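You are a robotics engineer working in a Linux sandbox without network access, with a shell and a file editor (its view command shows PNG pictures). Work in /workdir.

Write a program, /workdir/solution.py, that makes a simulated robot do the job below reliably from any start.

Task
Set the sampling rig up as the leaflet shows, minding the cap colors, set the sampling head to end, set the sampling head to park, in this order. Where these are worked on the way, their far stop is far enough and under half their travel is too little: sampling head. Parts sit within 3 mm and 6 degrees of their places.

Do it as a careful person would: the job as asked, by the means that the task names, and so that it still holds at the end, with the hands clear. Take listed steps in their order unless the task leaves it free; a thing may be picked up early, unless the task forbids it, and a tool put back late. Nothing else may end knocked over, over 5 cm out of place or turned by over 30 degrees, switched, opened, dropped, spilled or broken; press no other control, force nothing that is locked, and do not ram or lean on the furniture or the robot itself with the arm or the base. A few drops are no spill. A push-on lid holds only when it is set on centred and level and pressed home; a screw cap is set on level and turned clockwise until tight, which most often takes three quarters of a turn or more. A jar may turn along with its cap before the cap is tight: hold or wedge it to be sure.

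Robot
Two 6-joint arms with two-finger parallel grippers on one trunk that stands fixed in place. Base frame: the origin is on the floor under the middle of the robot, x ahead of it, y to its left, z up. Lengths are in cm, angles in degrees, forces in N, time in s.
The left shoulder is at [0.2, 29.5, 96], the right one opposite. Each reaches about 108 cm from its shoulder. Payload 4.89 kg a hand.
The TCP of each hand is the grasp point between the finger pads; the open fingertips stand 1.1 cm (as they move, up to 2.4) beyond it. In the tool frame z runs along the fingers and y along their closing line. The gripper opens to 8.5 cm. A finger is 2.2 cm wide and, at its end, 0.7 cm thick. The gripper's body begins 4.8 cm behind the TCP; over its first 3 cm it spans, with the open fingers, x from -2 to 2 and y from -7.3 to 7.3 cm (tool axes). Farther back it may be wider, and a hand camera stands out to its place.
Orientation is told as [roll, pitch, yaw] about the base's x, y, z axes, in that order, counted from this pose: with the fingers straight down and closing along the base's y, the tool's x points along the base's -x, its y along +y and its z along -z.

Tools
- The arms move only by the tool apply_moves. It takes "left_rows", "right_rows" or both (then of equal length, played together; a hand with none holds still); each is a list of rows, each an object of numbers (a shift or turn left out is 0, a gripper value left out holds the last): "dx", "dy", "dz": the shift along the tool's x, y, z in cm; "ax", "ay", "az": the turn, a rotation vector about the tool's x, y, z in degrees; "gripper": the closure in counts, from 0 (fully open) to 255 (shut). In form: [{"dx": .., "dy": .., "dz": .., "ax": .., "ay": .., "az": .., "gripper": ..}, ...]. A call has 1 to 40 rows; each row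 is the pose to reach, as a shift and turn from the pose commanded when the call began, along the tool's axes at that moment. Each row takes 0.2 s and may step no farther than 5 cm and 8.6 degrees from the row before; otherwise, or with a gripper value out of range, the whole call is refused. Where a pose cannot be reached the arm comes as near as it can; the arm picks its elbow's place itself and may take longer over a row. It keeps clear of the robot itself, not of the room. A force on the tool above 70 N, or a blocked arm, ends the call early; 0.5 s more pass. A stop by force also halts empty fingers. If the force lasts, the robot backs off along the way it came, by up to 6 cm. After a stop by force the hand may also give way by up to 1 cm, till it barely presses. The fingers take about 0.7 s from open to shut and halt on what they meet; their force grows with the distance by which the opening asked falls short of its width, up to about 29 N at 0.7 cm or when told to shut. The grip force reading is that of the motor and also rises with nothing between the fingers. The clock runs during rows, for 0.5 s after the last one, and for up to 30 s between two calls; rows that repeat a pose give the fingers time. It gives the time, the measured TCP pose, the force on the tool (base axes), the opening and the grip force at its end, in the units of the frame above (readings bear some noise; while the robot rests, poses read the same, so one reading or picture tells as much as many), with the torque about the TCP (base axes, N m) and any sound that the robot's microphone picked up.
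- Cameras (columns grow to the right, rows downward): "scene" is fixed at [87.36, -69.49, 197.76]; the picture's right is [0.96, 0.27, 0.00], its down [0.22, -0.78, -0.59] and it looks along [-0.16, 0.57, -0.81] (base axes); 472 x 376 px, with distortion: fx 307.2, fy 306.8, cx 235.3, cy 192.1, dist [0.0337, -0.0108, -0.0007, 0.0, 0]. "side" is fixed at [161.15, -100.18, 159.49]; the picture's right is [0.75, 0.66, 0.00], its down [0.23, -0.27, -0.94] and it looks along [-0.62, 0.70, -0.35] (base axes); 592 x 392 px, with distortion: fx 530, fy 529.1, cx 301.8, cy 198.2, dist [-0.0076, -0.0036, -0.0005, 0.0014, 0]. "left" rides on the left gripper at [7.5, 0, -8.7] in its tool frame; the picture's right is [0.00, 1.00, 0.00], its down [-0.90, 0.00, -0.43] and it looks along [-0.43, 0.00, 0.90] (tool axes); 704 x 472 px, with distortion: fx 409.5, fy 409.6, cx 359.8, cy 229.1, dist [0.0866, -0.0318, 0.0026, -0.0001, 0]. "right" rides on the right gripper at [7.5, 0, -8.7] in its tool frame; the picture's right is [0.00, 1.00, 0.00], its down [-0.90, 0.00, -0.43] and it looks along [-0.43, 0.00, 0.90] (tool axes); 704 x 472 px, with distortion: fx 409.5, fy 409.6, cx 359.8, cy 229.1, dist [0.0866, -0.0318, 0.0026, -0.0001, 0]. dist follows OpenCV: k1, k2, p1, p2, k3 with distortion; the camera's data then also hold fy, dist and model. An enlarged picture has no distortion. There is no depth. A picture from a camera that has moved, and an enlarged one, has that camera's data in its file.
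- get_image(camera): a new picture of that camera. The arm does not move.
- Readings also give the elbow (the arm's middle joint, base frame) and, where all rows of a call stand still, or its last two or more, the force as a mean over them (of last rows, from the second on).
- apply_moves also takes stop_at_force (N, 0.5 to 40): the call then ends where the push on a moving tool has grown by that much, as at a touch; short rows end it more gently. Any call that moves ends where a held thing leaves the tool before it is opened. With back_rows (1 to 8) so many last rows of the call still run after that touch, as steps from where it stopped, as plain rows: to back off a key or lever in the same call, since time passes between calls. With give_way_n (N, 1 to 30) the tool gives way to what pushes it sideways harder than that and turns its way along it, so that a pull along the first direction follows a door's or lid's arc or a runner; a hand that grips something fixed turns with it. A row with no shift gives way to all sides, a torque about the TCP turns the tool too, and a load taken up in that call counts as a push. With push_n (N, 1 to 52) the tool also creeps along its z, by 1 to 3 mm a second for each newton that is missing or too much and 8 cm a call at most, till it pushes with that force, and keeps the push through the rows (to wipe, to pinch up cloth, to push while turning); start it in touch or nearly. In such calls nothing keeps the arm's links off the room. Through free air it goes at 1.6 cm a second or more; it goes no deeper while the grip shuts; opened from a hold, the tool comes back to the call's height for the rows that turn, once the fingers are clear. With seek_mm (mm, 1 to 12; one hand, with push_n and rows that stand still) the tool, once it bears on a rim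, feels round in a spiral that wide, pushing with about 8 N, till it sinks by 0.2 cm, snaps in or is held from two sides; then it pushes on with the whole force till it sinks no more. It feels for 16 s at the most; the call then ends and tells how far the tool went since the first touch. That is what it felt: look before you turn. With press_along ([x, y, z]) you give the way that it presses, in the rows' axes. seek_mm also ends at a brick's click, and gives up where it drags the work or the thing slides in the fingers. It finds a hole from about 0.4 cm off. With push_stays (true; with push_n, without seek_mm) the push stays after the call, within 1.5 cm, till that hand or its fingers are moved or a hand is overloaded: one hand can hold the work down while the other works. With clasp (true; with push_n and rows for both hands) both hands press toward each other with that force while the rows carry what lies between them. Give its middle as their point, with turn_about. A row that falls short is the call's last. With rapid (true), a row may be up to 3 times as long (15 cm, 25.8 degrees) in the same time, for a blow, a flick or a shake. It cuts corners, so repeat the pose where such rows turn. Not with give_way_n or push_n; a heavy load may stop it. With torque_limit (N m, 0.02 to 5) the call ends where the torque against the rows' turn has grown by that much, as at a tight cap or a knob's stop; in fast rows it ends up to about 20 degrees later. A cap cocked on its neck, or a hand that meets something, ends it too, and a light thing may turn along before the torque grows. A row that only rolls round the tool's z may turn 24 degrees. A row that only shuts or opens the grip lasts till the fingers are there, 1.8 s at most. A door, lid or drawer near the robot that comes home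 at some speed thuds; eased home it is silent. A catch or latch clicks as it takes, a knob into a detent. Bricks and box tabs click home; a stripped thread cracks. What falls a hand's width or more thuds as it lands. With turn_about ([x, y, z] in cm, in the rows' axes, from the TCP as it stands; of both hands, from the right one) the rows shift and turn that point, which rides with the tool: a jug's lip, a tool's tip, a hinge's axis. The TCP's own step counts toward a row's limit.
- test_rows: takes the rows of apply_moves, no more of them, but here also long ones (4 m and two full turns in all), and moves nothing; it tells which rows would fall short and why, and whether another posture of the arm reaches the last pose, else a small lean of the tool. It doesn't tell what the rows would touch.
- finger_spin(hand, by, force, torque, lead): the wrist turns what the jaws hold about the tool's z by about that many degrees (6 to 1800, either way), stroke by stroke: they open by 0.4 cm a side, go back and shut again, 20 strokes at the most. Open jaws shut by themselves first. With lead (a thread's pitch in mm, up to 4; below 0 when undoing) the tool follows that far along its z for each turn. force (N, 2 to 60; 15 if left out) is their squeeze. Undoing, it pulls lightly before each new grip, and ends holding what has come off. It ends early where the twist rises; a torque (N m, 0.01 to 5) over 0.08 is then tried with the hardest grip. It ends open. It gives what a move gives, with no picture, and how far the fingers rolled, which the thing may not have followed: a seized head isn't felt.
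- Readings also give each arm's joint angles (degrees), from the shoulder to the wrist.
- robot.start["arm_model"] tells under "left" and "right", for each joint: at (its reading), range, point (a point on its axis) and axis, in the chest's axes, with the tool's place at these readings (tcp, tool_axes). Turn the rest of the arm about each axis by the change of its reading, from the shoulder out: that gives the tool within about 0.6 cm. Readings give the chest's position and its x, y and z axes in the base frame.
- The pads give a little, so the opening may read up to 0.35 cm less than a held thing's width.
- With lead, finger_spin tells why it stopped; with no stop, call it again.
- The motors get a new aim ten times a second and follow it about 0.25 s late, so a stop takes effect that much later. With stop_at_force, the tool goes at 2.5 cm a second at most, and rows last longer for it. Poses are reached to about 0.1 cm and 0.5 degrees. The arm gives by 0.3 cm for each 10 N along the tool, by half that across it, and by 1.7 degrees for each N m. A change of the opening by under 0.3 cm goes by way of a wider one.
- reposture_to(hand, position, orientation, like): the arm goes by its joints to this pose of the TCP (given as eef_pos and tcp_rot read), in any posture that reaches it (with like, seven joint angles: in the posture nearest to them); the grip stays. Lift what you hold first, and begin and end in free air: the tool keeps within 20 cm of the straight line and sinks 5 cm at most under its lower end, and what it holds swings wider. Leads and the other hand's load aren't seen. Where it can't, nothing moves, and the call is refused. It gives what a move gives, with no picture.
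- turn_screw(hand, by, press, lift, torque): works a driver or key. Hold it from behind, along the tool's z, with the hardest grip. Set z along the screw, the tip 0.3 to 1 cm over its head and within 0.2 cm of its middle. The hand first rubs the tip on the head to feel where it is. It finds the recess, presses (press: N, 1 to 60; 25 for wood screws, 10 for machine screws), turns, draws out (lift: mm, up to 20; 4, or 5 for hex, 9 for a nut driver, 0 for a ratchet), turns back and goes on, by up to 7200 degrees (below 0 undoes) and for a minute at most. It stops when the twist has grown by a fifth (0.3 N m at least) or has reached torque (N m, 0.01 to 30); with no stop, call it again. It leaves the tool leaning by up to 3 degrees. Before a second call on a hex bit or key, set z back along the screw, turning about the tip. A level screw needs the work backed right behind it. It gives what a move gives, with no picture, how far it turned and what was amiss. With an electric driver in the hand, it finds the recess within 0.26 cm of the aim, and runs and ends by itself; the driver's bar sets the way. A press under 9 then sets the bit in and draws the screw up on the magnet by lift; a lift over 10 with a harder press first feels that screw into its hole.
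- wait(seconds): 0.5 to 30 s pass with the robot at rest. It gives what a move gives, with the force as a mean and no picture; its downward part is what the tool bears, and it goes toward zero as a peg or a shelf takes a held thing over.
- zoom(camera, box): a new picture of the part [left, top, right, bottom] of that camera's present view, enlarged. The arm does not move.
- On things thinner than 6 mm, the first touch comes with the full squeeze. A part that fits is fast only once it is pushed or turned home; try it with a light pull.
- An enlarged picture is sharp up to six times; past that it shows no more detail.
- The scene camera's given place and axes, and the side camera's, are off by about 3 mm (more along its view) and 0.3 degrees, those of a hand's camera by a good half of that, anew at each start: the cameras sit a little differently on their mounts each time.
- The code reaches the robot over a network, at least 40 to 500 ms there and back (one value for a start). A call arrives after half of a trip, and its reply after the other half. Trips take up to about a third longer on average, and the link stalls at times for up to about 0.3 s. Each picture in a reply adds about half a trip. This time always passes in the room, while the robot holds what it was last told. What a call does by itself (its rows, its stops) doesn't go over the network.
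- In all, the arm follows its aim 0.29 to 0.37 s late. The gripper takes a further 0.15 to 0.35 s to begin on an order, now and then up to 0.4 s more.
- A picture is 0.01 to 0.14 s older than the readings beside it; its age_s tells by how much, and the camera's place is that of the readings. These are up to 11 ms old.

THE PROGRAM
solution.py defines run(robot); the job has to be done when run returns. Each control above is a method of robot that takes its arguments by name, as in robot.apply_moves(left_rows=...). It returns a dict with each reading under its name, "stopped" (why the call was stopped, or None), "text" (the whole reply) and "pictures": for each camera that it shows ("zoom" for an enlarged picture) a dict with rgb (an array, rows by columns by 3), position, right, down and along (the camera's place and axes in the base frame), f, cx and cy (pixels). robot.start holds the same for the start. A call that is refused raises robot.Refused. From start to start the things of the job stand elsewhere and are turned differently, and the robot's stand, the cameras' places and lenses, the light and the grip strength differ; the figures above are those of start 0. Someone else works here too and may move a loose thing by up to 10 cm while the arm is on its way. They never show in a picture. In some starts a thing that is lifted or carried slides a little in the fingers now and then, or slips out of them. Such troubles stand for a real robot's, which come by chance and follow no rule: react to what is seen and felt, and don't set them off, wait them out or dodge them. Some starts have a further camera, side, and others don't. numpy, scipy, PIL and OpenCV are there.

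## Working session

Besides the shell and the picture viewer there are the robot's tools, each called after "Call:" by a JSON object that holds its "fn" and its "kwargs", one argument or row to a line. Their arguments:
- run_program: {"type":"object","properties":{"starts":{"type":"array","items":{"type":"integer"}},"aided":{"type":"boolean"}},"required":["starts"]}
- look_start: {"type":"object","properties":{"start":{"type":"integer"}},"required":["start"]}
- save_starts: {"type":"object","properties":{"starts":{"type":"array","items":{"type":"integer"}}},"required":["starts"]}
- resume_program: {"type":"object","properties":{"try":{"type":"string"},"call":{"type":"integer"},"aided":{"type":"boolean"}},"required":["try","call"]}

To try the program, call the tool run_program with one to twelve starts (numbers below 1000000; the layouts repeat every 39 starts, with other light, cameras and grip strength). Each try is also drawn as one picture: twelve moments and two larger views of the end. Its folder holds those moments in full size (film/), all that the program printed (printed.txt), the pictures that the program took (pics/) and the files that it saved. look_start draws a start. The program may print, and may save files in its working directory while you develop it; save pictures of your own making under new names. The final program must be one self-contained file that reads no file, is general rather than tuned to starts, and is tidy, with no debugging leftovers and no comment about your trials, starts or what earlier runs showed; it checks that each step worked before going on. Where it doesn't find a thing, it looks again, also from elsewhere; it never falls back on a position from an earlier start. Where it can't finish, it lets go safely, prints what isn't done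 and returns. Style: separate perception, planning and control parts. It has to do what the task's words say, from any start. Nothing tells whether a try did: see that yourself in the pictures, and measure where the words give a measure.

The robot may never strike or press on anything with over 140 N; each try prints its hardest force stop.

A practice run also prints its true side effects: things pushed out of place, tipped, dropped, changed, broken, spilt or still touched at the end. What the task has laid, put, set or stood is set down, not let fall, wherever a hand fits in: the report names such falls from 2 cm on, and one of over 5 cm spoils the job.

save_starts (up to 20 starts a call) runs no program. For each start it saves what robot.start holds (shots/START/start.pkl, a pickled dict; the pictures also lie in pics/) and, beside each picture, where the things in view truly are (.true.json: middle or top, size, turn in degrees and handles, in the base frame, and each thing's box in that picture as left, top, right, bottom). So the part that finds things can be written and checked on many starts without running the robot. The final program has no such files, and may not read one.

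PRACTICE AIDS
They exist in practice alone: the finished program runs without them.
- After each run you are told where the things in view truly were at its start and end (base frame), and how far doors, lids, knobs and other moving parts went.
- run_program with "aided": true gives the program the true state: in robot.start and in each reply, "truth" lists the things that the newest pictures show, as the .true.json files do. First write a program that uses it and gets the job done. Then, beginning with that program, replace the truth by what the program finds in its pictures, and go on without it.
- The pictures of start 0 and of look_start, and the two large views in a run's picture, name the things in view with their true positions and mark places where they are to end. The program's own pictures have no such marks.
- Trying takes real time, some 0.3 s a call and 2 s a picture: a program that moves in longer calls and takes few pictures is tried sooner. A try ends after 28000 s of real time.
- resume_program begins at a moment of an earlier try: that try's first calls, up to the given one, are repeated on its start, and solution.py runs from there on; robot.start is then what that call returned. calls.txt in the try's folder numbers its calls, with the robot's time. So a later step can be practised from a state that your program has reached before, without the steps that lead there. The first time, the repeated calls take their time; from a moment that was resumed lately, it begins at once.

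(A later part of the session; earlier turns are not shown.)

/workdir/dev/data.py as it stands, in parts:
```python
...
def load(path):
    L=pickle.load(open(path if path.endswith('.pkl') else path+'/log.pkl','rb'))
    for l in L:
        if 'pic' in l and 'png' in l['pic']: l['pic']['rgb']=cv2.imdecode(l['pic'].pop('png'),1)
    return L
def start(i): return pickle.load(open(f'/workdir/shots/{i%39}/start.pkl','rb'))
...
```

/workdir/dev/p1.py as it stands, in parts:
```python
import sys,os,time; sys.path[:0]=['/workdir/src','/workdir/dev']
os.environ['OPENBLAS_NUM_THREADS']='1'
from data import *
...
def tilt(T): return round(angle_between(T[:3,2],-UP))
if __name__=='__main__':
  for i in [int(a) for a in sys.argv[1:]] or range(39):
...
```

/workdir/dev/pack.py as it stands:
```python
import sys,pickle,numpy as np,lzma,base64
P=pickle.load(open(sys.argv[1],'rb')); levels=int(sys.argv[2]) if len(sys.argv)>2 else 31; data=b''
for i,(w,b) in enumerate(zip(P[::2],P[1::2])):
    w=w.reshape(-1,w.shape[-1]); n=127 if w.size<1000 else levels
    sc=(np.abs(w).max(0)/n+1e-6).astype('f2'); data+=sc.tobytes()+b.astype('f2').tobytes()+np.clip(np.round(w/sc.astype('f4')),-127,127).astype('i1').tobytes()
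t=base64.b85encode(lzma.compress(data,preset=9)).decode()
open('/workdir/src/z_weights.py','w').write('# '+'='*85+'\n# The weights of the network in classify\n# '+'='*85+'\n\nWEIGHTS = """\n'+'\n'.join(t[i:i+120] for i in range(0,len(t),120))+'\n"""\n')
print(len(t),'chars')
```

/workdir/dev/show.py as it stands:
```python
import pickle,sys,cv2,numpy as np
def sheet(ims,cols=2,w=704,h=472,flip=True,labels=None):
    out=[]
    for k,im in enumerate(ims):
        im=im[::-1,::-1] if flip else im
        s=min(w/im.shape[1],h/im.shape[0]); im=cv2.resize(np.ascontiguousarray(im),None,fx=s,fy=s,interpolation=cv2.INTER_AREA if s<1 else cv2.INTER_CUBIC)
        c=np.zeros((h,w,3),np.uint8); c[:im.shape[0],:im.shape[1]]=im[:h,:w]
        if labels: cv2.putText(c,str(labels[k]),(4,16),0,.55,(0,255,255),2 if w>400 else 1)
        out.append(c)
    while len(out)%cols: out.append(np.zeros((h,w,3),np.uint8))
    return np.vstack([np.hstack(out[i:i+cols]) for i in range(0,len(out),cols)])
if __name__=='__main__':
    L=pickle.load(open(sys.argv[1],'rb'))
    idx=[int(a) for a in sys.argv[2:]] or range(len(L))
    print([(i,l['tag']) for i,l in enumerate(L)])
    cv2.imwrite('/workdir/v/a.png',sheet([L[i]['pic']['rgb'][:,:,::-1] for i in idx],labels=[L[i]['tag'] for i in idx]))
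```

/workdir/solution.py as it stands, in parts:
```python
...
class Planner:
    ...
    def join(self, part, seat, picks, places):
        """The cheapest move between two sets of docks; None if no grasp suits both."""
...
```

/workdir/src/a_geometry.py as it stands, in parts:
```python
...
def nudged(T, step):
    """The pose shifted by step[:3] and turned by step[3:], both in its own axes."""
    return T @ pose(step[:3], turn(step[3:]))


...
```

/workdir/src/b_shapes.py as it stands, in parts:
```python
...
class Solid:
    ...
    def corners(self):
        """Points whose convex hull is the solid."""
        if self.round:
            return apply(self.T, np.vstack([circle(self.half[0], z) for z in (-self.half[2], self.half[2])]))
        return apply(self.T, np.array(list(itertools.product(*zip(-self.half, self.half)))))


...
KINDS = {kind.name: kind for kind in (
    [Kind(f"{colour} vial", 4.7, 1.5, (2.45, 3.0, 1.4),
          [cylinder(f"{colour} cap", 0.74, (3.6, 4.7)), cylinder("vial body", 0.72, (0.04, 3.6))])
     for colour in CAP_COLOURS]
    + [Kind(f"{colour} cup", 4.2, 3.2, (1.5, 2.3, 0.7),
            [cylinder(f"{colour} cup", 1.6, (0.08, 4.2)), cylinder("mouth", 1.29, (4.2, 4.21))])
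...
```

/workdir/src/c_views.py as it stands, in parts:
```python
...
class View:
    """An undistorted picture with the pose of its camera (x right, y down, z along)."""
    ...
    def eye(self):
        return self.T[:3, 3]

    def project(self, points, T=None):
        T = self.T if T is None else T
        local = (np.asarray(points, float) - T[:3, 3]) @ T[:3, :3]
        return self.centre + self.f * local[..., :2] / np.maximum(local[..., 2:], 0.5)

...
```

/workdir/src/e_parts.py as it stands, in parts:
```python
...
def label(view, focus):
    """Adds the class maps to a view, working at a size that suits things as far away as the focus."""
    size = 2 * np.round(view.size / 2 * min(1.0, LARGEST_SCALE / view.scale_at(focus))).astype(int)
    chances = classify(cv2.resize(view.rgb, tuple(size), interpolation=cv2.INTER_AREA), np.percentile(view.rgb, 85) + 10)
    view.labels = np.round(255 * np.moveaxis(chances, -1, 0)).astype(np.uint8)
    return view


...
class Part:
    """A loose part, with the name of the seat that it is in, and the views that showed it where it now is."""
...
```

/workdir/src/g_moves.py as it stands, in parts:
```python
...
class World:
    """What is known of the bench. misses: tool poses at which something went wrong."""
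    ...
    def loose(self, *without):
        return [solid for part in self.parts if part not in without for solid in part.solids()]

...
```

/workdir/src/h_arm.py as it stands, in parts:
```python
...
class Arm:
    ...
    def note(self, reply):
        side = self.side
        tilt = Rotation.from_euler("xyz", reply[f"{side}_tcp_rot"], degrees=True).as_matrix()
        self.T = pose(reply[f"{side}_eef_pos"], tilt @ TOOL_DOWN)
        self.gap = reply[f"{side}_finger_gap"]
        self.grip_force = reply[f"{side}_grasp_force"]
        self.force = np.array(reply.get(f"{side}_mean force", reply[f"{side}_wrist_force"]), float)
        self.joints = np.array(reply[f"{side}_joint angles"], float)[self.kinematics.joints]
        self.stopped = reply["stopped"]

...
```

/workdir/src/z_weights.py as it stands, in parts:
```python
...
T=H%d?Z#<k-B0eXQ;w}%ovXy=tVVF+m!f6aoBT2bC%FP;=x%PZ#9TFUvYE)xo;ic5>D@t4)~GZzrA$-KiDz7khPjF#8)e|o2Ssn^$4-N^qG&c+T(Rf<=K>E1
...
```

View /workdir/runs/012_start0/film.png

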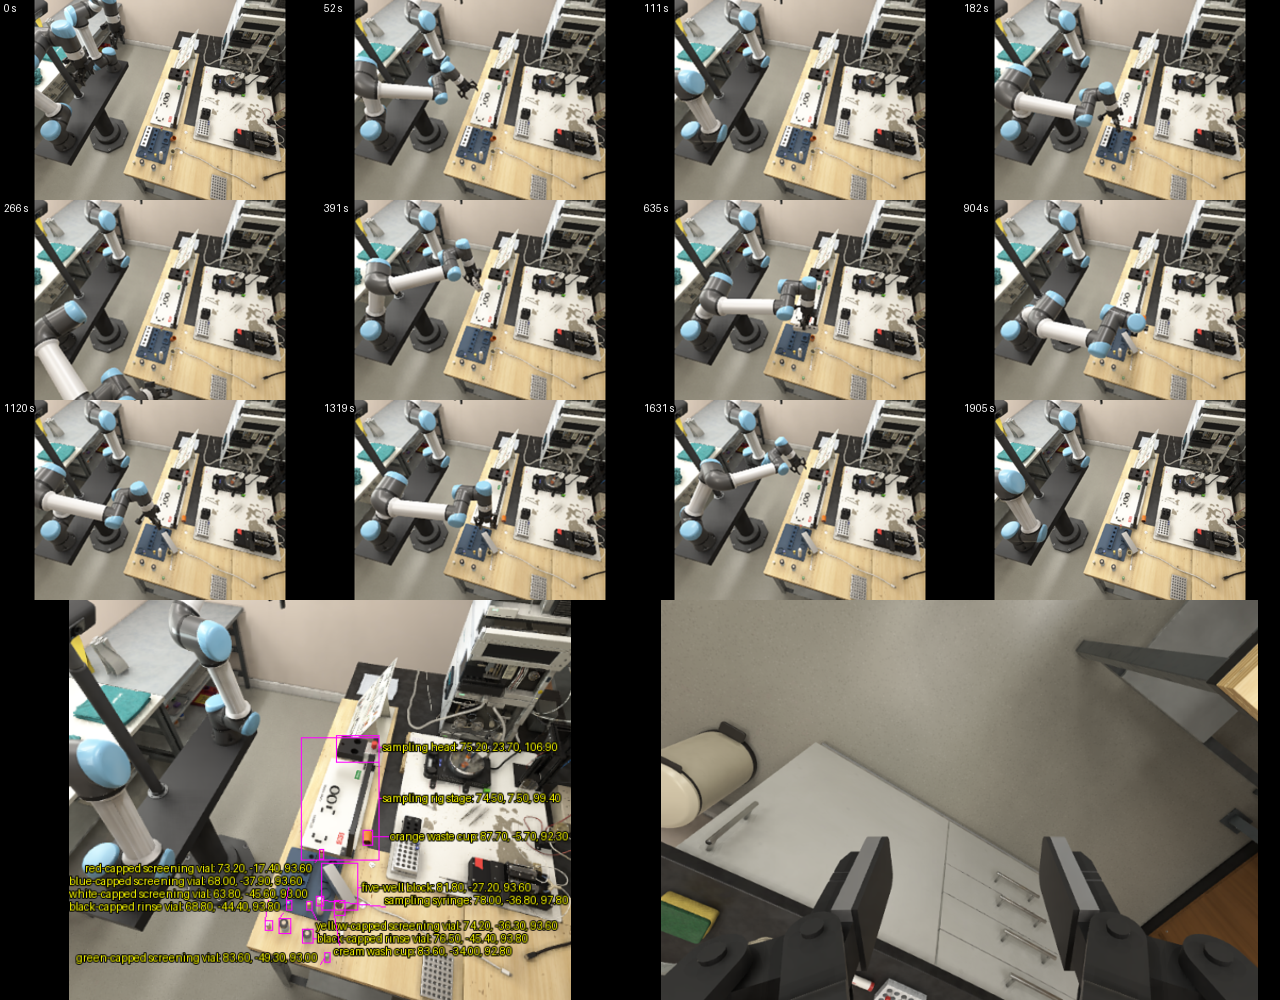

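```bash
cd /workdir; tail -2 data/train2.txt; cat data/p1.txt | cut -c1-260 | tail -25; cat > dev/lg.py <<'E'
import sys,os,glob,pickle; sys.path[:0]=['/workdir/src','/workdir/dev']
os.environ['OPENBLAS_NUM_THREADS']='1'
from g_moves import *
np.set_printoptions(precision=2,suppress=True,linewidth=200)
def rd(run):
    d=glob.glob(f'/workdir/runs/{run}*')[0] if not os.path.isdir(str(run)) else run
    return {e['n']:e for e in pickle.load(open(d+'/log.pkl','rb'))}
def view_of(e):
    p=dict(e['pic']); p['rgb']=cv2.imdecode(p['png'],1); v=View(p,e['side'],e['gap']); v.T=nudged(v.reported,e['mount']); return v
def world_at(e):
    s,b,t,P=e['world']; return World(s,b,t,[Part(KINDS[k],T,seat) for k,T,seat in P if k in KINDS])
PAL=np.array([(0,0,0),(255,0,0),(255,255,0),(0,255,0),(0,80,255),(255,255,255),(0,255,255),(90,0,140),(170,120,255),(255,230,170),(255,120,0),(255,0,255),(150,150,150),(0,120,120),(120,255,120),(255,150,150),(120,120,0),(255,255,120),(120,60,0)],np.uint8)
def draw(v,solids,img=None,col=(0,255,0)):
    img=v.rgb.copy() if img is None else img
    for s in solids:
        c=s.corners()
        if ((c-v.eye)@v.T[:3,2]).min()<1: continue
        h=cv2.convexHull(np.round(v.project(c)*8).astype(np.int32)); cv2.polylines(img,[h],True,col,1,cv2.LINE_AA,3)
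    return img
def lab(v,focus):
    label(v,focus); return cv2.resize(PAL[v.labels.argmax(0)],tuple(v.size),interpolation=cv2.INTER_NEAREST)
def sheet(imgs,cols,name='v/a.png',scale=1.):
    h,w=imgs[0].shape[:2]; imgs=[cv2.resize(i,(int(w*scale),int(h*scale)),interpolation=cv2.INTER_AREA) for i in imgs]
    imgs+=[0*imgs[0]]*(-len(imgs)%cols)
    cv2.imwrite('/workdir/'+name,np.vstack([np.hstack(imgs[k:k+cols]) for k in range(0,len(imgs),cols)])[...,::-1])
def tag(img,t):
    img=np.ascontiguousarray(img); cv2.putText(img,str(t),(5,24),0,0.8,(255,255,0),2); return img
if __name__=='__main__':
    L=rd(sys.argv[1]); mode=sys.argv[2]; ns=[]
    for a in sys.argv[3:]:
        ns+=list(range(int(a.split('-')[0]),int(a.split('-')[-1])+1))
    ns=[n for n in ns if n in L]
    if mode=='m':
        for n in ns:
            e=L[n]; s=e['side']
            if 'reply' in e:
                r=e['reply']; print(n,e['tag'],s[0],e['rows'],e['opts'],r['t'],r[s+'_eef_pos'],r[s+'_tcp_rot'],'F',r[s+'_wrist_force'],r[s+'_wrist_torque'],'g',r[s+'_finger_gap'],r[s+'_grasp_force'],(r['stopped'] or '')[:60],{k:v for k,v in r.items() if 'mean' in k} or '')
            else: print(n,'pic',e['tag'])
    elif mode=='t':
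        for n in ns: print(n,L[n].get('reply',{}).get('text'))
    else:
        out=[]
        for n in ns:
            e=L[n]
            if 'pic' not in e: continue
            v=view_of(e); w=world_at(e)
            if e['load']:
                p=Part(KINDS[e['load'][0]],e['tool']@e['load'][1]); w.parts=[p]
            out.append(tag(draw(v,w.loose()) if 'o' in mode else v.rgb.copy(),n))
            if 'l' in mode:
                d=v.T[:3,2]; focus=v.eye+d*(v.eye[2]-93)/max(-d[2],.3) if not e['load'] else p.middle
                out.append(lab(v,focus))
        sheet(out,2 if len(out)<=4 else 4 if 'l' in mode else 3,scale=1 if len(out)<=4 else .55 if 'l' in mode else .66)
E
python3 dev/lg.py 012 m 107-121; python3 dev/lg.py 012 t 118 112; python3 dev/lg.py 012 ol 67 86 115 108
```

```text
13500 2969 0.1207
14000 3046 0.1211
14 bloR15/15:1 bluR15/15:1 redR15/15:1 whiL15/15:1 greR15/15:1 yelR15/15:2 creR0/0:0 oraR0/0:0 rinR0/0:0 rinR15/15:1 syrR15/15:2 | slide ('l', 15, np.float64(32.9)) 18 s
15 bloR15/15:1 bluR0/0:0 redR0/0:0 whiR0/0:0 greR0/0:0 yelR0/0:0 creR0/0:0 oraR0/0:0 rinR30/30:1 rinR30/30:1**NOROUTE** syrR30/30:3 | slide ('l', 45, np.float64(32.9)) 14 s
16 bloL15/15:1 bluR0/0:0 redR0/0:0 whiR0/0:0 greR0/0:0 yelR0/0:0 creR15/15:1 oraR15/15:0 rinL0/0:0 rinL15/15:0 syrL45/45:4 | slide ('l', 15, np.float64(32.9)) 20 s
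17 bloL15/15:1 bluR30/60:7 redR0/0:0 whiL0/0:0 greL0/0:0 yelL0/0:0 creL15/15:0 oraR15/15:0 rinL0/0:0 rinL15/15:0 syrL30/30:3 | slide ('l', 0, np.float64(32.9)) 16 s
18 bloL15/15:1 bluL15/15:1 redR0/0:0 whiL0/0:0 greL0/0:0 yelR0/0:0 creR13/0:0 oraR0/0:0 rinL0/0:0 rinL15/15:0 syrL30/30:3 | slide ('l', 0, np.float64(32.9)) 16 s
19 bloL15/15:1 bluL15/15:1 redL15/15:1 whiL15/15:1 greL0/0:0 yelL0/0:0 creL15/15:1 oraL5/15:0 rinL0/0:0 rinL0/0:0 syrL15/15:2 | slide ('l', 0, np.float64(32.9)) 13 s
20 bloL15/15:1 rin~R30/30:25 whi~R20/88:17**NOROUTE** bluR0/0:0 redR0/0:0 whiL0/0:0 greR0/0:0 yelR0/0:0 creR15/15:0 oraR0/0:0 rinL30/30:1**NOROUTE** rinR30/30:1 syrR45/45:4 | slide ('l', 30, np.float64(32.9)) 27 s
21 bloL12/0:0 rin~R30/30:12 whiR45/45:4 bluR0/0:0 redL0/0:0 greR0/0:0 yelR0/0:0 creR0/0:0 oraR14/0:0 rinR30/30:1**NOROUTE** rinR30/30:1 syrR30/30:3 | slide ('l', 30, np.float64(32.9)) 21 s
22 bloL15/15:1 **FAIL white vial** bluR0/0:0 redL0/0:0 greL0/0:0 yelL0/0:0 creL0/0:0 oraR0/0:0 rinL15/15:0 rinL15/15:0 syrL30/30:3 | slide ('l', 0, np.float64(32.9)) 15 s
23 bloL15/15:1 bluR15/15:1 redR0/0:0 whiR0/0:0 greL0/0:0 yelL0/0:0 creL15/15:0 oraR8/15:1 rinR60/60:3 rinL15/15:0 syrL45/45:4 | slide ('l', 15, np.float64(32.9)) 15 s
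24 bloR15/15:1 bluR0/0:0 redR0/0:0 whiR0/0:0 greR15/15:1 yelR0/0:0 creR14/0:1 oraR0/0:0 rinR45/45:4 rinR30/30:1 syrR30/30:3 | slide ('l', 45, np.float64(32.9)) 13 s
25 bloR33/30:5 **FAIL white vial** bluR0/0:0 redR15/15:1 greR0/0:0 yelR0/0:0 creR0/0:0 oraR0/0:0 rinR30/30:1 rinR30/30:1 syrR30/30:3 | slide ('l', 30, np.float64(32.9)) 15 s
26 bloL15/15:1 blu~R15/75:15 yelL15/45:2 redL30/45:3 bluL0/0:0 whiR0/0:0 greR0/0:0 creR15/15:0 oraR15/15:0 rin~R0/0:13 rinR30/60:6 rinL30/30:1 syrL45/45:4 | slide ('l', 15, np.float64(32.9)) 20 s
27 bloR15/15:1 gre~R2/88:14 bluR0/0:0 redR0/0:0 whiR0/0:0 greL0/0:0 yelR0/0:0 creR15/15:0 oraR0/0:0 rinL30/30:1 rinR30/30:1 syrR45/45:4 | slide ('l', 30, np.float64(32.9)) 25 s
28 bloL15/15:1 greL29/45:4 bluL0/0:0 redR0/0:0 whiR0/0:0 yelR0/0:0 creR0/0:0 oraR0/0:0 rinR30/30:1 rinR30/30:1 syrR30/30:3 | slide ('l', 30, np.float64(32.9)) 14 s
29 bloR15/15:1 bluR0/0:0 redR0/0:0 whiR0/0:0 greR0/0:0 yelR0/0:0 creR0/0:0 oraL0/0:0 rinR30/30:1 rinR30/30:1 syrR30/30:3 | slide ('l', 45, np.float64(32.9)) 13 s
30 bloR9/0:1 bluR0/0:0 redL0/0:0 whiR0/0:0 greL0/0:0 yelR0/0:0 creR0/0:0 oraR0/0:0 rinR30/30:1 rinR15/15:0 syrR15/15:3 | slide ('l', 30, np.float64(32.9)) 15 s
31 bloL12/0:1 bluR15/15:1 redL0/0:0 whiR15/15:1 greR0/0:1 yelR0/0:0 creR30/30:1 oraR15/15:0 rinL45/45:2 rinL45/45:2 syrR60/60:5 | slide ('l', 30, np.float64(32.9)) 14 s
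32 bloL15/15:1 bluR0/0:0 redL0/0:0 whiR0/0:0 greL0/0:0 yelR0/0:0 creR0/0:0 oraR0/0:0 rinL15/15:0 rinR30/30:1 syrL30/30:3 | slide ('l', 0, np.float64(32.9)) 15 s
33 bloL15/15:1 bluR15/15:1 redL0/0:0 whiR0/0:0 greL0/0:0 yelR0/0:0 creL15/15:0 oraR15/15:0 **FAIL rinse vial** rinL30/30:1 syrL45/45:4 | slide ('l', 15, np.float64(32.9)) 16 s
34 bloL15/15:1 bluR0/0:0 redR0/0:0 whiR0/0:0 greL0/0:0 yelR15/15:1 **FAIL orange cup** creR0/0:0 rinR15/75:6 rinR30/30:1 syrR30/30:3 | slide ('l', 15, np.float64(32.9)) 20 s
35 bloL0/0:2 bluR0/0:0 redL0/0:0 whiR0/0:0 greR0/0:0 yelL0/0:0 creR3/15:1 oraR15/15:0 rinL30/30:1 rinL30/30:1 syrL45/45:4 | slide ('l', 15, np.float64(32.9)) 17 s
36 bloL15/15:1 greR26/45:2 bluL0/0:0 redR0/0:0 whiR0/0:0 yelR0/0:0 creR15/15:0 oraL15/15:0 rinR15/75:9 rinL30/30:1 syrR45/45:4 | slide ('l', 30, np.float64(32.9)) 15 s
37 bloL15/15:1 bluR0/0:0 redR0/0:0 whiL0/0:0 greR0/0:0 yelL0/0:0 creL15/15:0 oraR15/15:0 rinR2/88:8 rinL15/15:0 syrR45/45:4 | slide ('l', 30, np.float64(32.9)) 14 s
38 bloR15/15:1 bluR0/0:0 redL0/0:0 whiR0/0:0 greR0/0:0 yelR0/0:0 creR0/0:0 oraR0/0:0 rinR30/30:1 rinR30/30:1 syrR30/30:3 | slide ('l', 45, np.float64(32.9)) 14 s
107 apply_moves r 8 {} 295.2 [65.56, -26.61, 100.72] [0.0, -0.1, 90.1] F [0.0, -0.9, 0.4] [0.02, 0.02, 0.0] g 5.54 0.0  
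108 pic confirm
109 apply_moves r 5 {} 299.0 [65.57, -26.61, 99.17] [0.1, -0.2, 90.1] F [-0.5, 0.0, 0.5] [-0.03, -0.02, -0.02] g 5.54 0.0  
110 apply_moves r 2 {} 300.3 [65.57, -26.6, 99.19] [0.0, 0.3, 90.1] F [-0.2, -0.4, -0.7] [0.02, 0.01, -0.01] g 5.54 0.0  
111 apply_moves r 13 {'stop_at_force': 6.0} 303.9 [65.49, -26.58, 94.87] [0.0, 0.3, 90.1] F [0.1, -0.4, -0.2] [0.0, -0.01, 0.01] g 5.54 0.1  
112 apply_moves r 2 {} 306.5 [65.53, -26.57, 94.91] [-0.1, 0.2, 90.1] F [1.6, -0.4, 3.1] [0.12, -0.03, -0.1] g 4.01 28.8  {'right_mean force': [0.03, -0.1, 1.68]}
113 apply_moves r 8 {} 309.1 [65.47, -26.67, 98.82] [-0.1, 0.2, 90.1] F [0.6, -0.1, -4.0] [0.01, 0.01, 0.0] g 4.01 28.9  
114 apply_moves r 14 {} 312.9 [70.5, -4.34, 97.82] [-0.1, 0.2, 90.1] F [-0.3, -0.1, -3.7] [0.04, -0.01, 0.02] g 4.01 28.3  
115 pic look_in_hand
116 apply_moves r 5 {} 315.6 [70.5, -4.25, 97.09] [-0.1, 0.2, 90.1] F [0.6, -0.1, -3.4] [0.02, 0.02, 0.02] g 4.01 29.2  
117 apply_moves r 2 {} 317.0 [70.54, -4.33, 97.2] [-0.1, 0.2, 89.6] F [-0.2, -0.5, -3.4] [0.02, 0.01, -0.01] g 4.01 29.0  
118 apply_moves r 17 {'stop_at_force': 3.0} 319.4 [70.54, -4.3, 96.46] [-0.1, 0.2, 89.6] F [-0.1, 0.2, -3.3] [0.02, -0.01, -0.04] g 4.01 29.6 stopped in row 8 (right hand): the force on the tool changed 
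119 apply_moves r 5 {} 321.4 [70.48, -4.36, 97.79] [0.4, 0.3, 90.1] F [0.8, 0.8, -3.8] [-0.01, -0.01, -0.01] g 4.01 28.8  
120 apply_moves r 5 {} 323.4 [70.49, -4.26, 97.74] [0.4, 0.3, 90.1] F [-0.2, 0.1, -4.3] [0.01, -0.02, -0.02] g 4.01 28.6  
121 pic look_in_hand
118 t: 319.4
left_eef_pos: [27.8, 73.25, 133.94]
left_tcp_rot: [0.1, 0.1, 54.9]
left_wrist_force: [-0.5, 0.3, 0.3]
left_wrist_torque: [-0.01, 0.0, -0.01]
left_finger_gap: 8.52
left_grasp_force: 0.1
left_joint angles: [-75.6, -10.6, 0.0, 69.2, 58.6, 90.1, -20.7]
left_elbow: [4.46, 34.38, 137.71]
right_eef_pos: [70.54, -4.3, 96.46]
right_tcp_rot: [-0.1, 0.2, 89.6]
right_wrist_force: [-0.1, 0.2, -3.3]
right_wrist_torque: [0.02, -0.01, -0.04]
right_finger_gap: 4.01
right_grasp_force: 29.6
right_joint angles: [20.0, 36.8, 0.0, 67.0, 103.8, 90.2, -69.5]
right_elbow: [29.76, -32.69, 129.96]
right joints allow a turn about the tool's z of: [240.0, -100.0]
chest position: [0.02, 0.02, 96.02]
chest axes: [[1.0, 0.0, -0.0001], [0.0, 1.0, 0.0], [0.0001, 0.0, 1.0]]
stopped in row 8 (right hand): the force on the tool changed by as much as was asked; the commanded pose now lies on the row's line, as far along as the tool got
112 t: 306.5
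left_eef_pos: [27.78, 73.25, 133.94]
left_tcp_rot: [0.1, 0.1, 54.9]
left_wrist_force: [0.2, 0.2, -0.2]
left_mean force: [0.0, 0.04, -0.01]
left_wrist_torque: [-0.01, 0.03, -0.03]
left_finger_gap: 8.52
left_grasp_force: 0.2
left_joint angles: [-75.6, -10.6, 0.0, 69.2, 58.6, 90.1, -20.7]
left_elbow: [4.46, 34.38, 137.71]
right_eef_pos: [65.53, -26.57, 94.91]
right_tcp_rot: [-0.1, 0.2, 90.1]
right_wrist_force: [1.6, -0.4, 3.1]
right_mean force: [0.03, -0.1, 1.68]
right_wrist_torque: [0.12, -0.03, -0.1]
right_finger_gap: 4.01
right_grasp_force: 28.8
right_joint angles: [2.0, 20.1, 0.0, 95.3, 115.5, 90.2, -88.0]
right_elbow: [20.58, -40.68, 136.02]
right joints allow a turn about the tool's z of: [260.0, -80.0]
chest position: [0.01, 0.02, 96.02]
chest axes: [[1.0, 0.0, 0.0001], [0.0, 1.0, 0.0], [-0.0001, 0.0, 1.0]]
```

View /workdir/v/a.png

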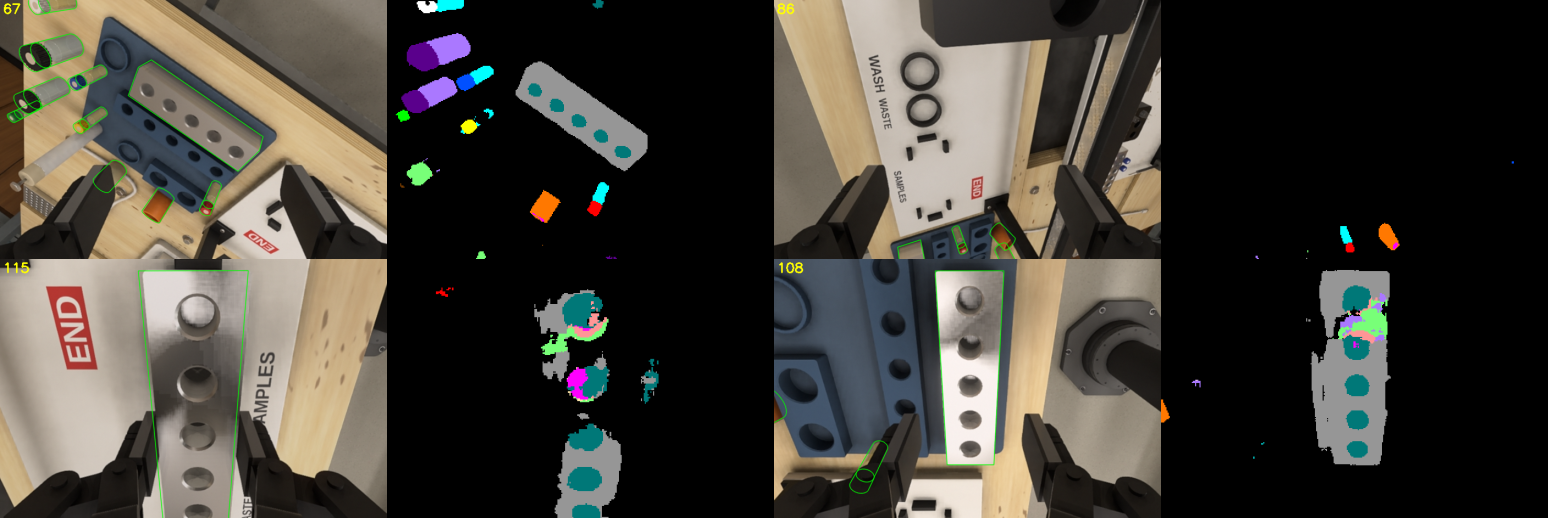

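```bash
cd /workdir; python3 dev/pack.py data/net2.pkl; cat > dev/x1.py <<'E'
import numpy as np, os, time
from scipy.spatial.transform import Rotation as Ro
def run(robot):
    np.set_printoptions(precision=2,suppress=True,linewidth=200)
    D=np.diag([-1.,1,-1])
    def T_of(r):
        T=np.eye(4); T[:3,:3]=Ro.from_euler('xyz',r['right_tcp_rot'],degrees=True).as_matrix()@D; T[:3,3]=r['right_eef_pos']; return T
    cmd=T_of(robot.start); out=[]
    def mv(v,n=1,hold=1,**k):
        nonlocal cmd
        rows=[dict(zip(('dx','dy','dz','ax','ay','az'),map(float,np.array(v)*min((i+1)/n,1)))) for i in range(n+hold)]
        r=robot.apply_moves(right_rows=rows,**k)
        S=np.eye(4); S[:3,:3]=Ro.from_rotvec(v[3:],degrees=True).as_matrix(); S[:3,3]=v[:3]; cmd=cmd@S
        E=np.linalg.inv(cmd)@T_of(r)
        out.append(f"{np.array(v)} {k} err {E[:3,3]} {Ro.from_matrix(E[:3,:3]).as_rotvec(degrees=True)} t {r['t']}")
    mv([-30,0,15,0,0,0],10)
    for _ in range(3): mv([0,0,0,0,0,0])
    for d in (1,1,1,1,-1,-1,-1,.2,.2,.2,-.2,-.2,.05,.05,.05,.01,.01): mv([0,0,d,0,0,0])
    for d in (1,1,-1,-1,.1,.1,.1,-.1,-.1,-.1,.03,.03,.03,-.03,-.03): mv([d,0,0,0,0,0])
    for d in (3,3,-3,-3,.5,.5,-.5,-.5,.1,.1,.1,-.1,-.1): mv([0,0,0,0,0,d])
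    for d in (3,3,-3,-3,.5,.5,-.5,-.5,.1,.1,.1,-.1,-.1): mv([0,0,0,0,d,0])
    for d in (1,1,1,-1,-1): mv([0,0,d,0,0,0],5,stop_at_force=5)
    open('o.txt','w').write('\n'.join(out)); print(os.getcwd(),os.cpu_count(),os.path.exists('/workdir/src'))
E
cp dev/x1.py solution.py
```

```text
73085 chars
```

Call:
{"fn": "run_program", "kwargs": {
  "starts": [0],
  "aided": true
}}

```text
start 0: the program ran to its end; ended at 97 s after 67 calls; force stops 0; side effects: none; picture: runs/013_start0/film.png
truly, at the start (base frame, cm): sampling rig stage middle [74.5, 7.5, 99.4], turned -90.0 degrees; five-well block middle [65.7, -26.7, 92.6], turned -90.0 degrees; green-capped screening vial middle [83.6, -49.3, 93.0], turned -48.0 degrees; white-capped screening vial middle [63.8, -45.6, 93.0], turned -13.0 degrees; yellow-capped screening vial middle [75.3, -37.9, 93.6], turned -7.0 degrees; red-capped screening vial middle [74.3, -19.0, 93.6], turned 90.0 degrees; blue-capped screening vial middle [69.1, -39.5, 93.6], turned -23.0 degrees; black-capped rinse vial middle [68.8, -44.4, 93.8], turned 79.0 degrees; black-capped rinse vial middle [76.5, -45.4, 93.8], turned 158.0 degrees; cream wash cup middle [85.4, -32.7, 92.8], turned -136.0 degrees; orange waste cup middle [83.6, -23.7, 93.1], turned 39.0 degrees; sampling syringe middle [79.1, -38.3, 97.8], turned -90.0 degrees; sampling head middle [75.2, 23.7, 106.9], slid to 0.0 (shut 0.0, open 32.4)
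truly, at the end (base frame, cm): sampling rig stage middle [74.5, 7.5, 99.4], turned -90.0 degrees; five-well block middle [65.7, -26.7, 92.6], turned -90.0 degrees; green-capped screening vial middle [83.6, -49.3, 93.0], turned -48.0 degrees; white-capped screening vial middle [63.8, -45.6, 93.0], turned -13.0 degrees; yellow-capped screening vial middle [75.3, -37.9, 93.6], turned -7.0 degrees; red-capped screening vial middle [74.3, -19.0, 93.6], turned 90.0 degrees; blue-capped screening vial middle [69.1, -39.5, 93.6], turned -23.0 degrees; black-capped rinse vial middle [68.8, -44.4, 93.8], turned 79.0 degrees; black-capped rinse vial middle [76.5, -45.4, 93.8], turned 158.0 degrees; cream wash cup middle [85.4, -32.7, 92.8], turned -136.0 degrees; orange waste cup middle [83.6, -23.7, 93.1], turned 39.0 degrees; sampling syringe middle [79.1, -38.3, 97.8], turned -90.0 degrees; sampling head middle [75.2, 23.7, 106.9], slid to 0.0 (shut 0.0, open 32.4); rig parts board middle [72.5, -29.5, 96.0], turned -90.0 degrees; white data connector middle [86.3, -41.8, 91.0], turned -85.0 degrees
truly, parts that move: sampling head slides from 0 (shut) to 324 (open) mm: 0 at the start, 0 to 0 on the way, 0 at the end
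/workdir/runs/013_start0 2 True
```

```bash
cd /workdir; cat runs/013*/o.txt
```

```text
[-30   0  15   0   0   0] {} err [0.03 0.05 0.15] [0.  0.1 0. ] t 3.1
[0 0 0 0 0 0] {} err [0.05 0.06 0.14] [0. 0. 0.] t 4.5
[0 0 0 0 0 0] {} err [0.05 0.06 0.14] [0. 0. 0.] t 5.8
[0 0 0 0 0 0] {} err [0.05 0.06 0.14] [0. 0. 0.] t 7.2
[0 0 1 0 0 0] {} err [0.05 0.07 0.11] [0. 0. 0.] t 8.6
[0 0 1 0 0 0] {} err [0.05 0.06 0.05] [0. 0. 0.] t 9.9
[0 0 1 0 0 0] {} err [-0.05  0.08  0.08] [0. 0. 0.] t 11.3
[0 0 1 0 0 0] {} err [-0.06  0.07 -0.01] [0. 0. 0.] t 12.7
[ 0  0 -1  0  0  0] {} err [-0.05  0.02  0.03] [0. 0. 0.] t 14.1
[ 0  0 -1  0  0  0] {} err [-0.02  0.11 -0.01] [0. 0. 0.] t 15.4
[ 0  0 -1  0  0  0] {} err [-0.07  0.01 -0.06] [0. 0. 0.] t 16.8
[0.  0.  0.2 0.  0.  0. ] {} err [-0.03  0.1  -0.04] [0. 0. 0.] t 18.1
[0.  0.  0.2 0.  0.  0. ] {} err [-0.05  0.08 -0.06] [0. 0. 0.] t 19.5
[0.  0.  0.2 0.  0.  0. ] {} err [-0.09 -0.03 -0.05] [0. 0. 0.] t 20.9
[ 0.   0.  -0.2  0.   0.   0. ] {} err [-0.04 -0.01 -0.05] [0. 0. 0.] t 22.2
[ 0.   0.  -0.2  0.   0.   0. ] {} err [-0.02  0.05  0.05] [0. 0. 0.] t 23.6
[0.   0.   0.05 0.   0.   0.  ] {} err [-0.02  0.04  0.  ] [0. 0. 0.] t 24.9
[0.   0.   0.05 0.   0.   0.  ] {} err [-0.02  0.04 -0.05] [0. 0. 0.] t 26.3
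[0.   0.   0.05 0.   0.   0.  ] {} err [-0.04  0.01 -0.05] [0. 0. 0.] t 27.6
[0.   0.   0.01 0.   0.   0.  ] {} err [-0.04  0.01 -0.05] [0. 0. 0.] t 29.0
[0.   0.   0.01 0.   0.   0.  ] {} err [-0.04  0.01 -0.06] [0. 0. 0.] t 30.4
[1 0 0 0 0 0] {} err [-0.04  0.   -0.02] [0. 0. 0.] t 31.7
[1 0 0 0 0 0] {} err [-0.07 -0.02 -0.08] [0. 0. 0.] t 33.1
[-1  0  0  0  0  0] {} err [-0.07 -0.07 -0.1 ] [0. 0. 0.] t 34.4
[-1  0  0  0  0  0] {} err [-0.05  0.05 -0.01] [0. 0. 0.] t 35.8
[0.1 0.  0.  0.  0.  0. ] {} err [-0.04  0.01 -0.01] [0. 0. 0.] t 37.2
[0.1 0.  0.  0.  0.  0. ] {} err [-0.03  0.09  0.  ] [0. 0. 0.] t 38.6
[0.1 0.  0.  0.  0.  0. ] {} err [0.04 0.04 0.03] [0. 0. 0.] t 39.9
[-0.1  0.   0.   0.   0.   0. ] {} err [0.03 0.05 0.01] [0. 0. 0.] t 41.3
[-0.1  0.   0.   0.   0.   0. ] {} err [ 0.02 -0.02  0.01] [0. 0. 0.] t 42.6
[-0.1  0.   0.   0.   0.   0. ] {} err [-0.03 -0.09 -0.01] [0. 0. 0.] t 44.0
[0.03 0.   0.   0.   0.   0.  ] {} err [-0.02  0.02  0.  ] [0. 0. 0.] t 45.4
[0.03 0.   0.   0.   0.   0.  ] {} err [-0.05  0.01  0.  ] [0. 0. 0.] t 46.7
[0.03 0.   0.   0.   0.   0.  ] {} err [-0.08  0.01  0.  ] [0. 0. 0.] t 48.0
[-0.03  0.    0.    0.    0.    0.  ] {} err [-0.05  0.01  0.  ] [0. 0. 0.] t 49.4
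[-0.03  0.    0.    0.    0.    0.  ] {} err [-0.02  0.01  0.  ] [0. 0. 0.] t 50.8
[0 0 0 0 0 3] {} err [-0.02  0.01  0.  ] [ 0.   0.  -0.1] t 52.1
[0 0 0 0 0 3] {} err [-0.02  0.01  0.  ] [0.  0.  0.1] t 53.5
[ 0  0  0  0  0 -3] {} err [-0.02  0.01  0.  ] [ 0.   0.  -0.1] t 54.8
[ 0  0  0  0  0 -3] {} err [0. 0. 0.] [0.  0.  0.1] t 56.2
[0.  0.  0.  0.  0.  0.5] {} err [-0.01  0.    0.  ] [0.  0.  0.2] t 57.5
[0.  0.  0.  0.  0.  0.5] {} err [-0.01  0.    0.  ] [0.  0.  0.2] t 58.9
[ 0.   0.   0.   0.   0.  -0.5] {} err [-0.01  0.    0.  ] [0.  0.  0.2] t 60.2
[ 0.   0.   0.   0.   0.  -0.5] {} err [-0.01  0.    0.  ] [0.  0.  0.2] t 61.6
[0.  0.  0.  0.  0.  0.1] {} err [-0.01  0.    0.  ] [0.  0.  0.1] t 63.0
[0.  0.  0.  0.  0.  0.1] {} err [-0.01  0.    0.  ] [ 0.  0. -0.] t 64.3
[0.  0.  0.  0.  0.  0.1] {} err [-0.01  0.    0.  ] [ 0.   0.  -0.1] t 65.7
[ 0.   0.   0.   0.   0.  -0.1] {} err [-0.01  0.    0.  ] [ 0.  0. -0.] t 67.0
[ 0.   0.   0.   0.   0.  -0.1] {} err [-0.01  0.    0.  ] [0.  0.  0.1] t 68.4
[0 0 0 0 3 0] {} err [ 0.1  -0.01 -0.01] [ 0.19 -0.1   0.1 ] t 69.7
[0 0 0 0 3 0] {} err [ 0.04 -0.02 -0.05] [ 0.19 -0.1   0.1 ] t 71.1
[ 0  0  0  0 -3  0] {} err [ 0.06 -0.05  0.01] [-0.1 -0.  -0. ] t 72.4
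[ 0  0  0  0 -3  0] {} err [ 0.04 -0.02 -0.04] [0.1 0.1 0.1] t 73.8
[0.  0.  0.  0.  0.5 0. ] {} err [ 0.04 -0.02 -0.04] [ 0.1 -0.4  0.1] t 75.2
[0.  0.  0.  0.  0.5 0. ] {} err [ 0.04 -0.01  0.08] [-0.2 -0.2  0.1] t 76.6
[ 0.   0.   0.   0.  -0.5  0. ] {} err [-0.05  0.02 -0.03] [-0.2  0.3  0.1] t 78.0
[ 0.   0.   0.   0.  -0.5  0. ] {} err [-0.01  0.01  0.  ] [0.1 0.2 0.1] t 79.3
[0.  0.  0.  0.  0.1 0. ] {} err [-0.01  0.01 -0.  ] [0.1 0.1 0.1] t 80.7
[0.  0.  0.  0.  0.1 0. ] {} err [-0.01  0.01 -0.  ] [0.1 0.  0.1] t 82.0
[0.  0.  0.  0.  0.1 0. ] {} err [-0.03  0.02  0.1 ] [ 0.1 -0.1  0.1] t 83.4
[ 0.   0.   0.   0.  -0.1  0. ] {} err [-0.03  0.02  0.1 ] [0.1 0.  0.1] t 84.8
[ 0.   0.   0.   0.  -0.1  0. ] {} err [-0.03  0.02 -0.  ] [0.1 0.1 0.1] t 86.1
[0 0 1 0 0 0] {'stop_at_force': 5} err [ 0.02 -0.   -0.04] [0.1 0.1 0.1] t 88.2
[0 0 1 0 0 0] {'stop_at_force': 5} err [ 0.11  0.06 -0.04] [0.1 0.1 0.1] t 90.4
[0 0 1 0 0 0] {'stop_at_force': 5} err [-0.01  0.09 -0.01] [0.1 0.1 0.1] t 92.6
[ 0  0 -1  0  0  0] {'stop_at_force': 5} err [ 0.02 -0.02  0.01] [0.1 0.1 0.1] t 94.7
[ 0  0 -1  0  0  0] {'stop_at_force': 5} err [0.05 0.07 0.01] [0.1 0.1 0.1] t 96.9
```

```bash
cd /workdir; cat dev/data.py dev/gt.py dev/label.py; python3 - <<'E'
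import sys; sys.path[:0]=['dev','src']
from data import *
s=start(0); print(s.keys()); print(s['left_eef_pos'],s['right_eef_pos'])
for r in ('013_start0',):
    pass
import glob,pickle
print(glob.glob('shots/*')[:50])
E
```

```text
import sys,pickle,cv2,numpy as np,glob
sys.path.insert(0,'/workdir/src'); sys.path.insert(0,'/workdir/dev')
def load(path):
    L=pickle.load(open(path if path.endswith('.pkl') else path+'/log.pkl','rb'))
    for l in L:
        if 'pic' in l and 'png' in l['pic']: l['pic']['rgb']=cv2.imdecode(l['pic'].pop('png'),1)
    return L
def start(i): return pickle.load(open(f'/workdir/shots/{i%39}/start.pkl','rb'))
if __name__=='__main__':
    from show import sheet
    L=[l for l in load(sys.argv[1]) if 'pic' in l]; idx=[int(a) for a in sys.argv[3:]] or range(len(L)); cols=int(sys.argv[2])
    w=1800//cols
    cv2.imwrite('/workdir/v/a.png',sheet([L[i]['pic']['rgb'][:,:,::-1] for i in idx],cols,w,w*472//704,labels=[f"{i} {L[i]['tag']}" for i in idx]))
import sys,os; sys.path[:0]=['/workdir/src','/workdir/dev']
from data import *
from d_rig import *
from show import sheet
np.set_printoptions(precision=2,suppress=True,linewidth=170)
def kind_of(name):
    if 'screening' in name: return name.split('-')[0]+' vial'
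    for k,w in (('rinse vial','rinse'),('cream cup','cream wash'),('orange cup','orange waste'),('block','five-well'),('syringe','sampling syringe')):
        if w in name: return k
def views_of(r,tags=None):
    L=load(r); cal=pickle.load(open('data/'+os.path.basename(r)+'.cal','rb')); V=[]
    for l in L:
        if 'pic' not in l or (tags and l['tag'] not in tags): continue
        v=View(l['pic'],l['side'],l['gap']); v.T=nudged(v.reported,cal['mounts'][l['side']]); v.tag=l['tag']; v.truth=l['truth']; v.gap=l['gap']; v.pic=l['pic']
        v.tool=v.reported@inverse(CAMERA_MOUNT); V.append(v)
    return V,cal
def hull_of(kind): return np.vstack([s.corners() for s in KINDS[kind].sections])
def true_parts(V):
    """static scene: list of (kind,T,tilt)"""
    groups=[]
    for v in V:
        for t in v.truth:
            k=kind_of(t['name'])
            if not k: continue
            for g in groups:
                if g[0]==k and np.linalg.norm(np.subtract(g[1]['centre'],t['centre']))<.6: break
            else: g=[k,t,[]]; groups.append(g)
            if 'box' in t and v.f>500 or 'box' in t and v.tag in('part','survey'): g[2].append((v,t['box']))
    out=[]
    for k,t,obs in groups:
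        h=KINDS[k].height; c=np.array(t['centre'],float); R0=turn([0,0,t['yaw']+90])
        def P(az): R=turn(t['tilt']*heading(az+90))@R0; return pose(c-h/2*R[:,2],R)
        az=0
        if t['tilt']>1:
            H=hull_of(k); AZ=np.arange(0,360,2.); E=np.zeros(len(AZ))
            for v,b in obs:
                if not v.inside(v.project(c),30): continue
                for i,a in enumerate(AZ):
                    uv=v.project(apply(P(a),H),v.reported)+.5; e=(np.r_[uv.min(0),uv.max(0)]-b)/v.scale_at(c); E[i]+=np.minimum(e**2,.3).sum()
            az=AZ[np.argmin(E)]
        out.append(dict(kind=k,T=P(az),tilt=t['tilt'],az=az,truth=t,n=len(obs)))
    return out
def draw(v,im,corners,col=(0,255,0),S=1,off=(0,0)):
    uv=(v.project(corners)-off+.5)*S-.5; cv2.polylines(im,[np.round(cv2.convexHull(uv.astype('f4'))*16).astype(int)],True,col,1,cv2.LINE_AA,4)
def crop(v,c,half,size=300,solids=(),extra=()):
    s=v.scale_at(c); S=size/(2*half*s); off=v.project(c)-half*s
    M=np.array([[S,0,(-off[0]+.5)*S-.5],[0,S,(-off[1]+.5)*S-.5]]); im=cv2.warpAffine(v.rgb[:,:,::-1].copy(),M,(size,size),flags=cv2.INTER_CUBIC)
    for s in solids: draw(v,im,s.corners(),S=S,off=off)
    for e in extra: draw(v,im,e,(255,0,255),S=S,off=off)
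    return im
if __name__=='__main__':
    ims=[];lab=[]
    for r in sys.argv[1:]:
        V,cal=views_of(r,('part','part zoom','survey')); 
        for p in true_parts(V):
            if p['tilt']<=1: continue
            c=np.array(p['truth']['centre']); W=[v for v in V if v.inside(v.project(c),60)]; W.sort(key=lambda v:-v.scale_at(c))
            print(r[-7:],p['kind'],p['tilt'],p['az'],p['truth']['yaw'],p['n'],end=' | ')
            for v in W[:1]:
                ims.append(crop(v,c,KINDS[p['kind']].width*.5+3 if p['kind']!='block' else 9,220,[s.carried(p['T']) for s in KINDS[p['kind']].sections],[apply(p['T'],circle(.5,KINDS[p['kind']].height))])); lab.append(r[-2:]+' '+p['kind'])
    cv2.imwrite('v/a.png',sheet(ims,8,220,220,False,lab))
from gt import *
IGN=255
def scene_solids(stage,board,travel=0.):
    head=stage@pose([0,HEAD_PARK-travel,HEAD_HEIGHT])
    thin=[box('g',(7,9),(-22.5,22.5),(13.8,16.1))]+GANTRY[1:]
    return [s.carried(stage) for s in [PLATE]+thin+RINGS+STOPS]+[s.carried(head) for s in HEAD_SOLIDS]+[s.carried(board) for s in [BOARD,SLEEVE]+BOARD_RACKS]+[s.carried(board@LEAFLET_BY_BOARD) for s in LEAFLET_SOLIDS[:1]]
def render(v,items,unknown=()):
    H,W=v.rgb.shape[:2]; lab=np.zeros((H,W),'u1'); Z=np.full((H,W),np.inf,'f4')
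    rays=v.rays(np.stack(np.meshgrid(np.arange(W),np.arange(H)),-1))
    for s,c in items:
        C=s.corners(); z=(C-v.eye)@v.T[:3,2]
        if z.max()<1: continue
        uv=v.project(C); a=np.clip(np.floor(uv.min(0)-1),0,[W,H]).astype(int); b=np.clip(np.ceil(uv.max(0)+2),0,[W,H]).astype(int)
        if z.min()<1: a,b=(0,0),(W,H)
        sl=np.s_[a[1]:b[1],a[0]:b[0]]
        if c==0:
            m=lab[sl]>0
            if not m.any(): continue
            t=np.full(m.shape,np.inf); t[m]=s.entry(v.eye,rays[sl][m])
        else:
            if rays[sl].size==0: continue
            t=s.entry(v.eye,rays[sl])
        m=t<Z[sl]; Z[sl][m]=t[m]; lab[sl][m]=c
    for c,r in unknown:
        d=c-v.eye; m=(rays@d>0)&(d@d-(rays@d)**2<r*r); lab[m]=IGN
    f=v.fingers
    if v.gap>7: f=cv2.dilate(f.astype('u1'),np.ones((int(5*v.f/409),)*2,'u1'))>0
    lab[f&(lab>0)]=IGN
    return lab
def items_of(parts): return [(s.carried(T),CLASSES.index(s.name)) for k,T in parts for s in KINDS[k].sections]
PAL=np.array([(0,0,0),(0,0,255),(0,255,255),(0,255,0),(255,0,0),(255,255,255),(0,140,140),(255,0,255),(255,200,100),(150,220,255),(0,120,255),(120,0,120),(180,180,180),(80,80,255),(100,255,180),(255,120,200),(200,255,0),(0,0,160),(128,255,128)]+[(90,90,90)]*237,'u1')
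def overlay(rgb,lab,a=.45):
    im=rgb[:,:,::-1].copy(); m=lab>0; im[m]=(im[m]*(1-a)+PAL[lab[m]]*a).astype('u1'); return im
def save(name,v,lab,scale):
    cv2.imwrite(f'data/set/{name}_{scale:.1f}.png',np.dstack([v.rgb,lab]),[cv2.IMWRITE_PNG_COMPRESSION,1])
if __name__=='__main__':
    os.makedirs('data/set',exist_ok=True); ims=[]
    for r in sys.argv[1:]:
        n=os.path.basename(r)
        for f in glob.glob(f'data/set/{n}_*'): os.remove(f)
        V,cal=views_of(r,('part','part zoom','survey','stage','head')); d=cal['stage'][:3,3]-cal['true_stage'][:3,3]
        P=true_parts(V); board=shifted(cal['true_board'],d)
        if os.path.exists(f'data/{n}.parts'): parts=pickle.load(open(f'data/{n}.parts','rb')); unk=[]
        else:
            parts=[(p['kind'],shifted(p['T'],d)) for p in P if p['tilt']<=1]
            unk=[(np.array(p['truth']['centre']),np.hypot(*p['truth']['size'][::2])/2+.2) for p in P if p['tilt']>1]
        assert len(P)==11,(r,len(P))
        items=items_of(parts)+[(box('plug',(13.3,14.5),(-13.7,-10.9),(0,.65)).carried(board),CLASSES.index('plug'))]+[(s,0) for s in scene_solids(cal['stage'],board)]
        for i,v in enumerate(V):
            lab=render(v,items,unk); ok=(lab>0)&(lab<IGN)
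            if ok.sum()<1500 and i%3: continue
            seen=[v.scale_at(apply(T,[0,0,2.])) for k,T in parts if v.inside(v.project(apply(T,[0,0,2.])))]
            save(f'{n}_{i}',v,lab,np.median(seen) if seen else v.f/30)
            if i%4==3 and len(ims)<9: ims.append(overlay(v.rgb,lab))
    cv2.imwrite('v/a.png',sheet(ims,3,600,402))
dict_keys(['stopped', 'text', 't', 'left_eef_pos', 'left_tcp_rot', 'left_wrist_force', 'left_wrist_torque', 'left_finger_gap', 'left_grasp_force', 'left_joint angles', 'left_elbow', 'right_eef_pos', 'right_tcp_rot', 'right_wrist_force', 'right_wrist_torque', 'right_finger_gap', 'right_grasp_force', 'right_joint angles', 'right_elbow', 'chest position', 'chest axes', 'pictures', 'arm_model'])
[36.54, 13.08, 133.89] [33.28, -19.96, 133.86]
['shots/3', 'shots/23', 'shots/33', 'shots/8', 'shots/5', 'shots/17', 'shots/35', 'shots/26', 'shots/27', 'shots/21', 'shots/9', 'shots/2', 'shots/11', 'shots/25', 'shots/13', 'shots/6', 'shots/14', 'shots/19', 'shots/29', 'shots/30', 'shots/24', 'shots/36', 'shots/7', 'shots/0', 'shots/31', 'shots/22', 'shots/20', 'shots/10', 'shots/18', 'shots/15', 'shots/32', 'shots/37', 'shots/12', 'shots/16', 'shots/4', 'shots/38', 'shots/1', 'shots/28', 'shots/34']
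```

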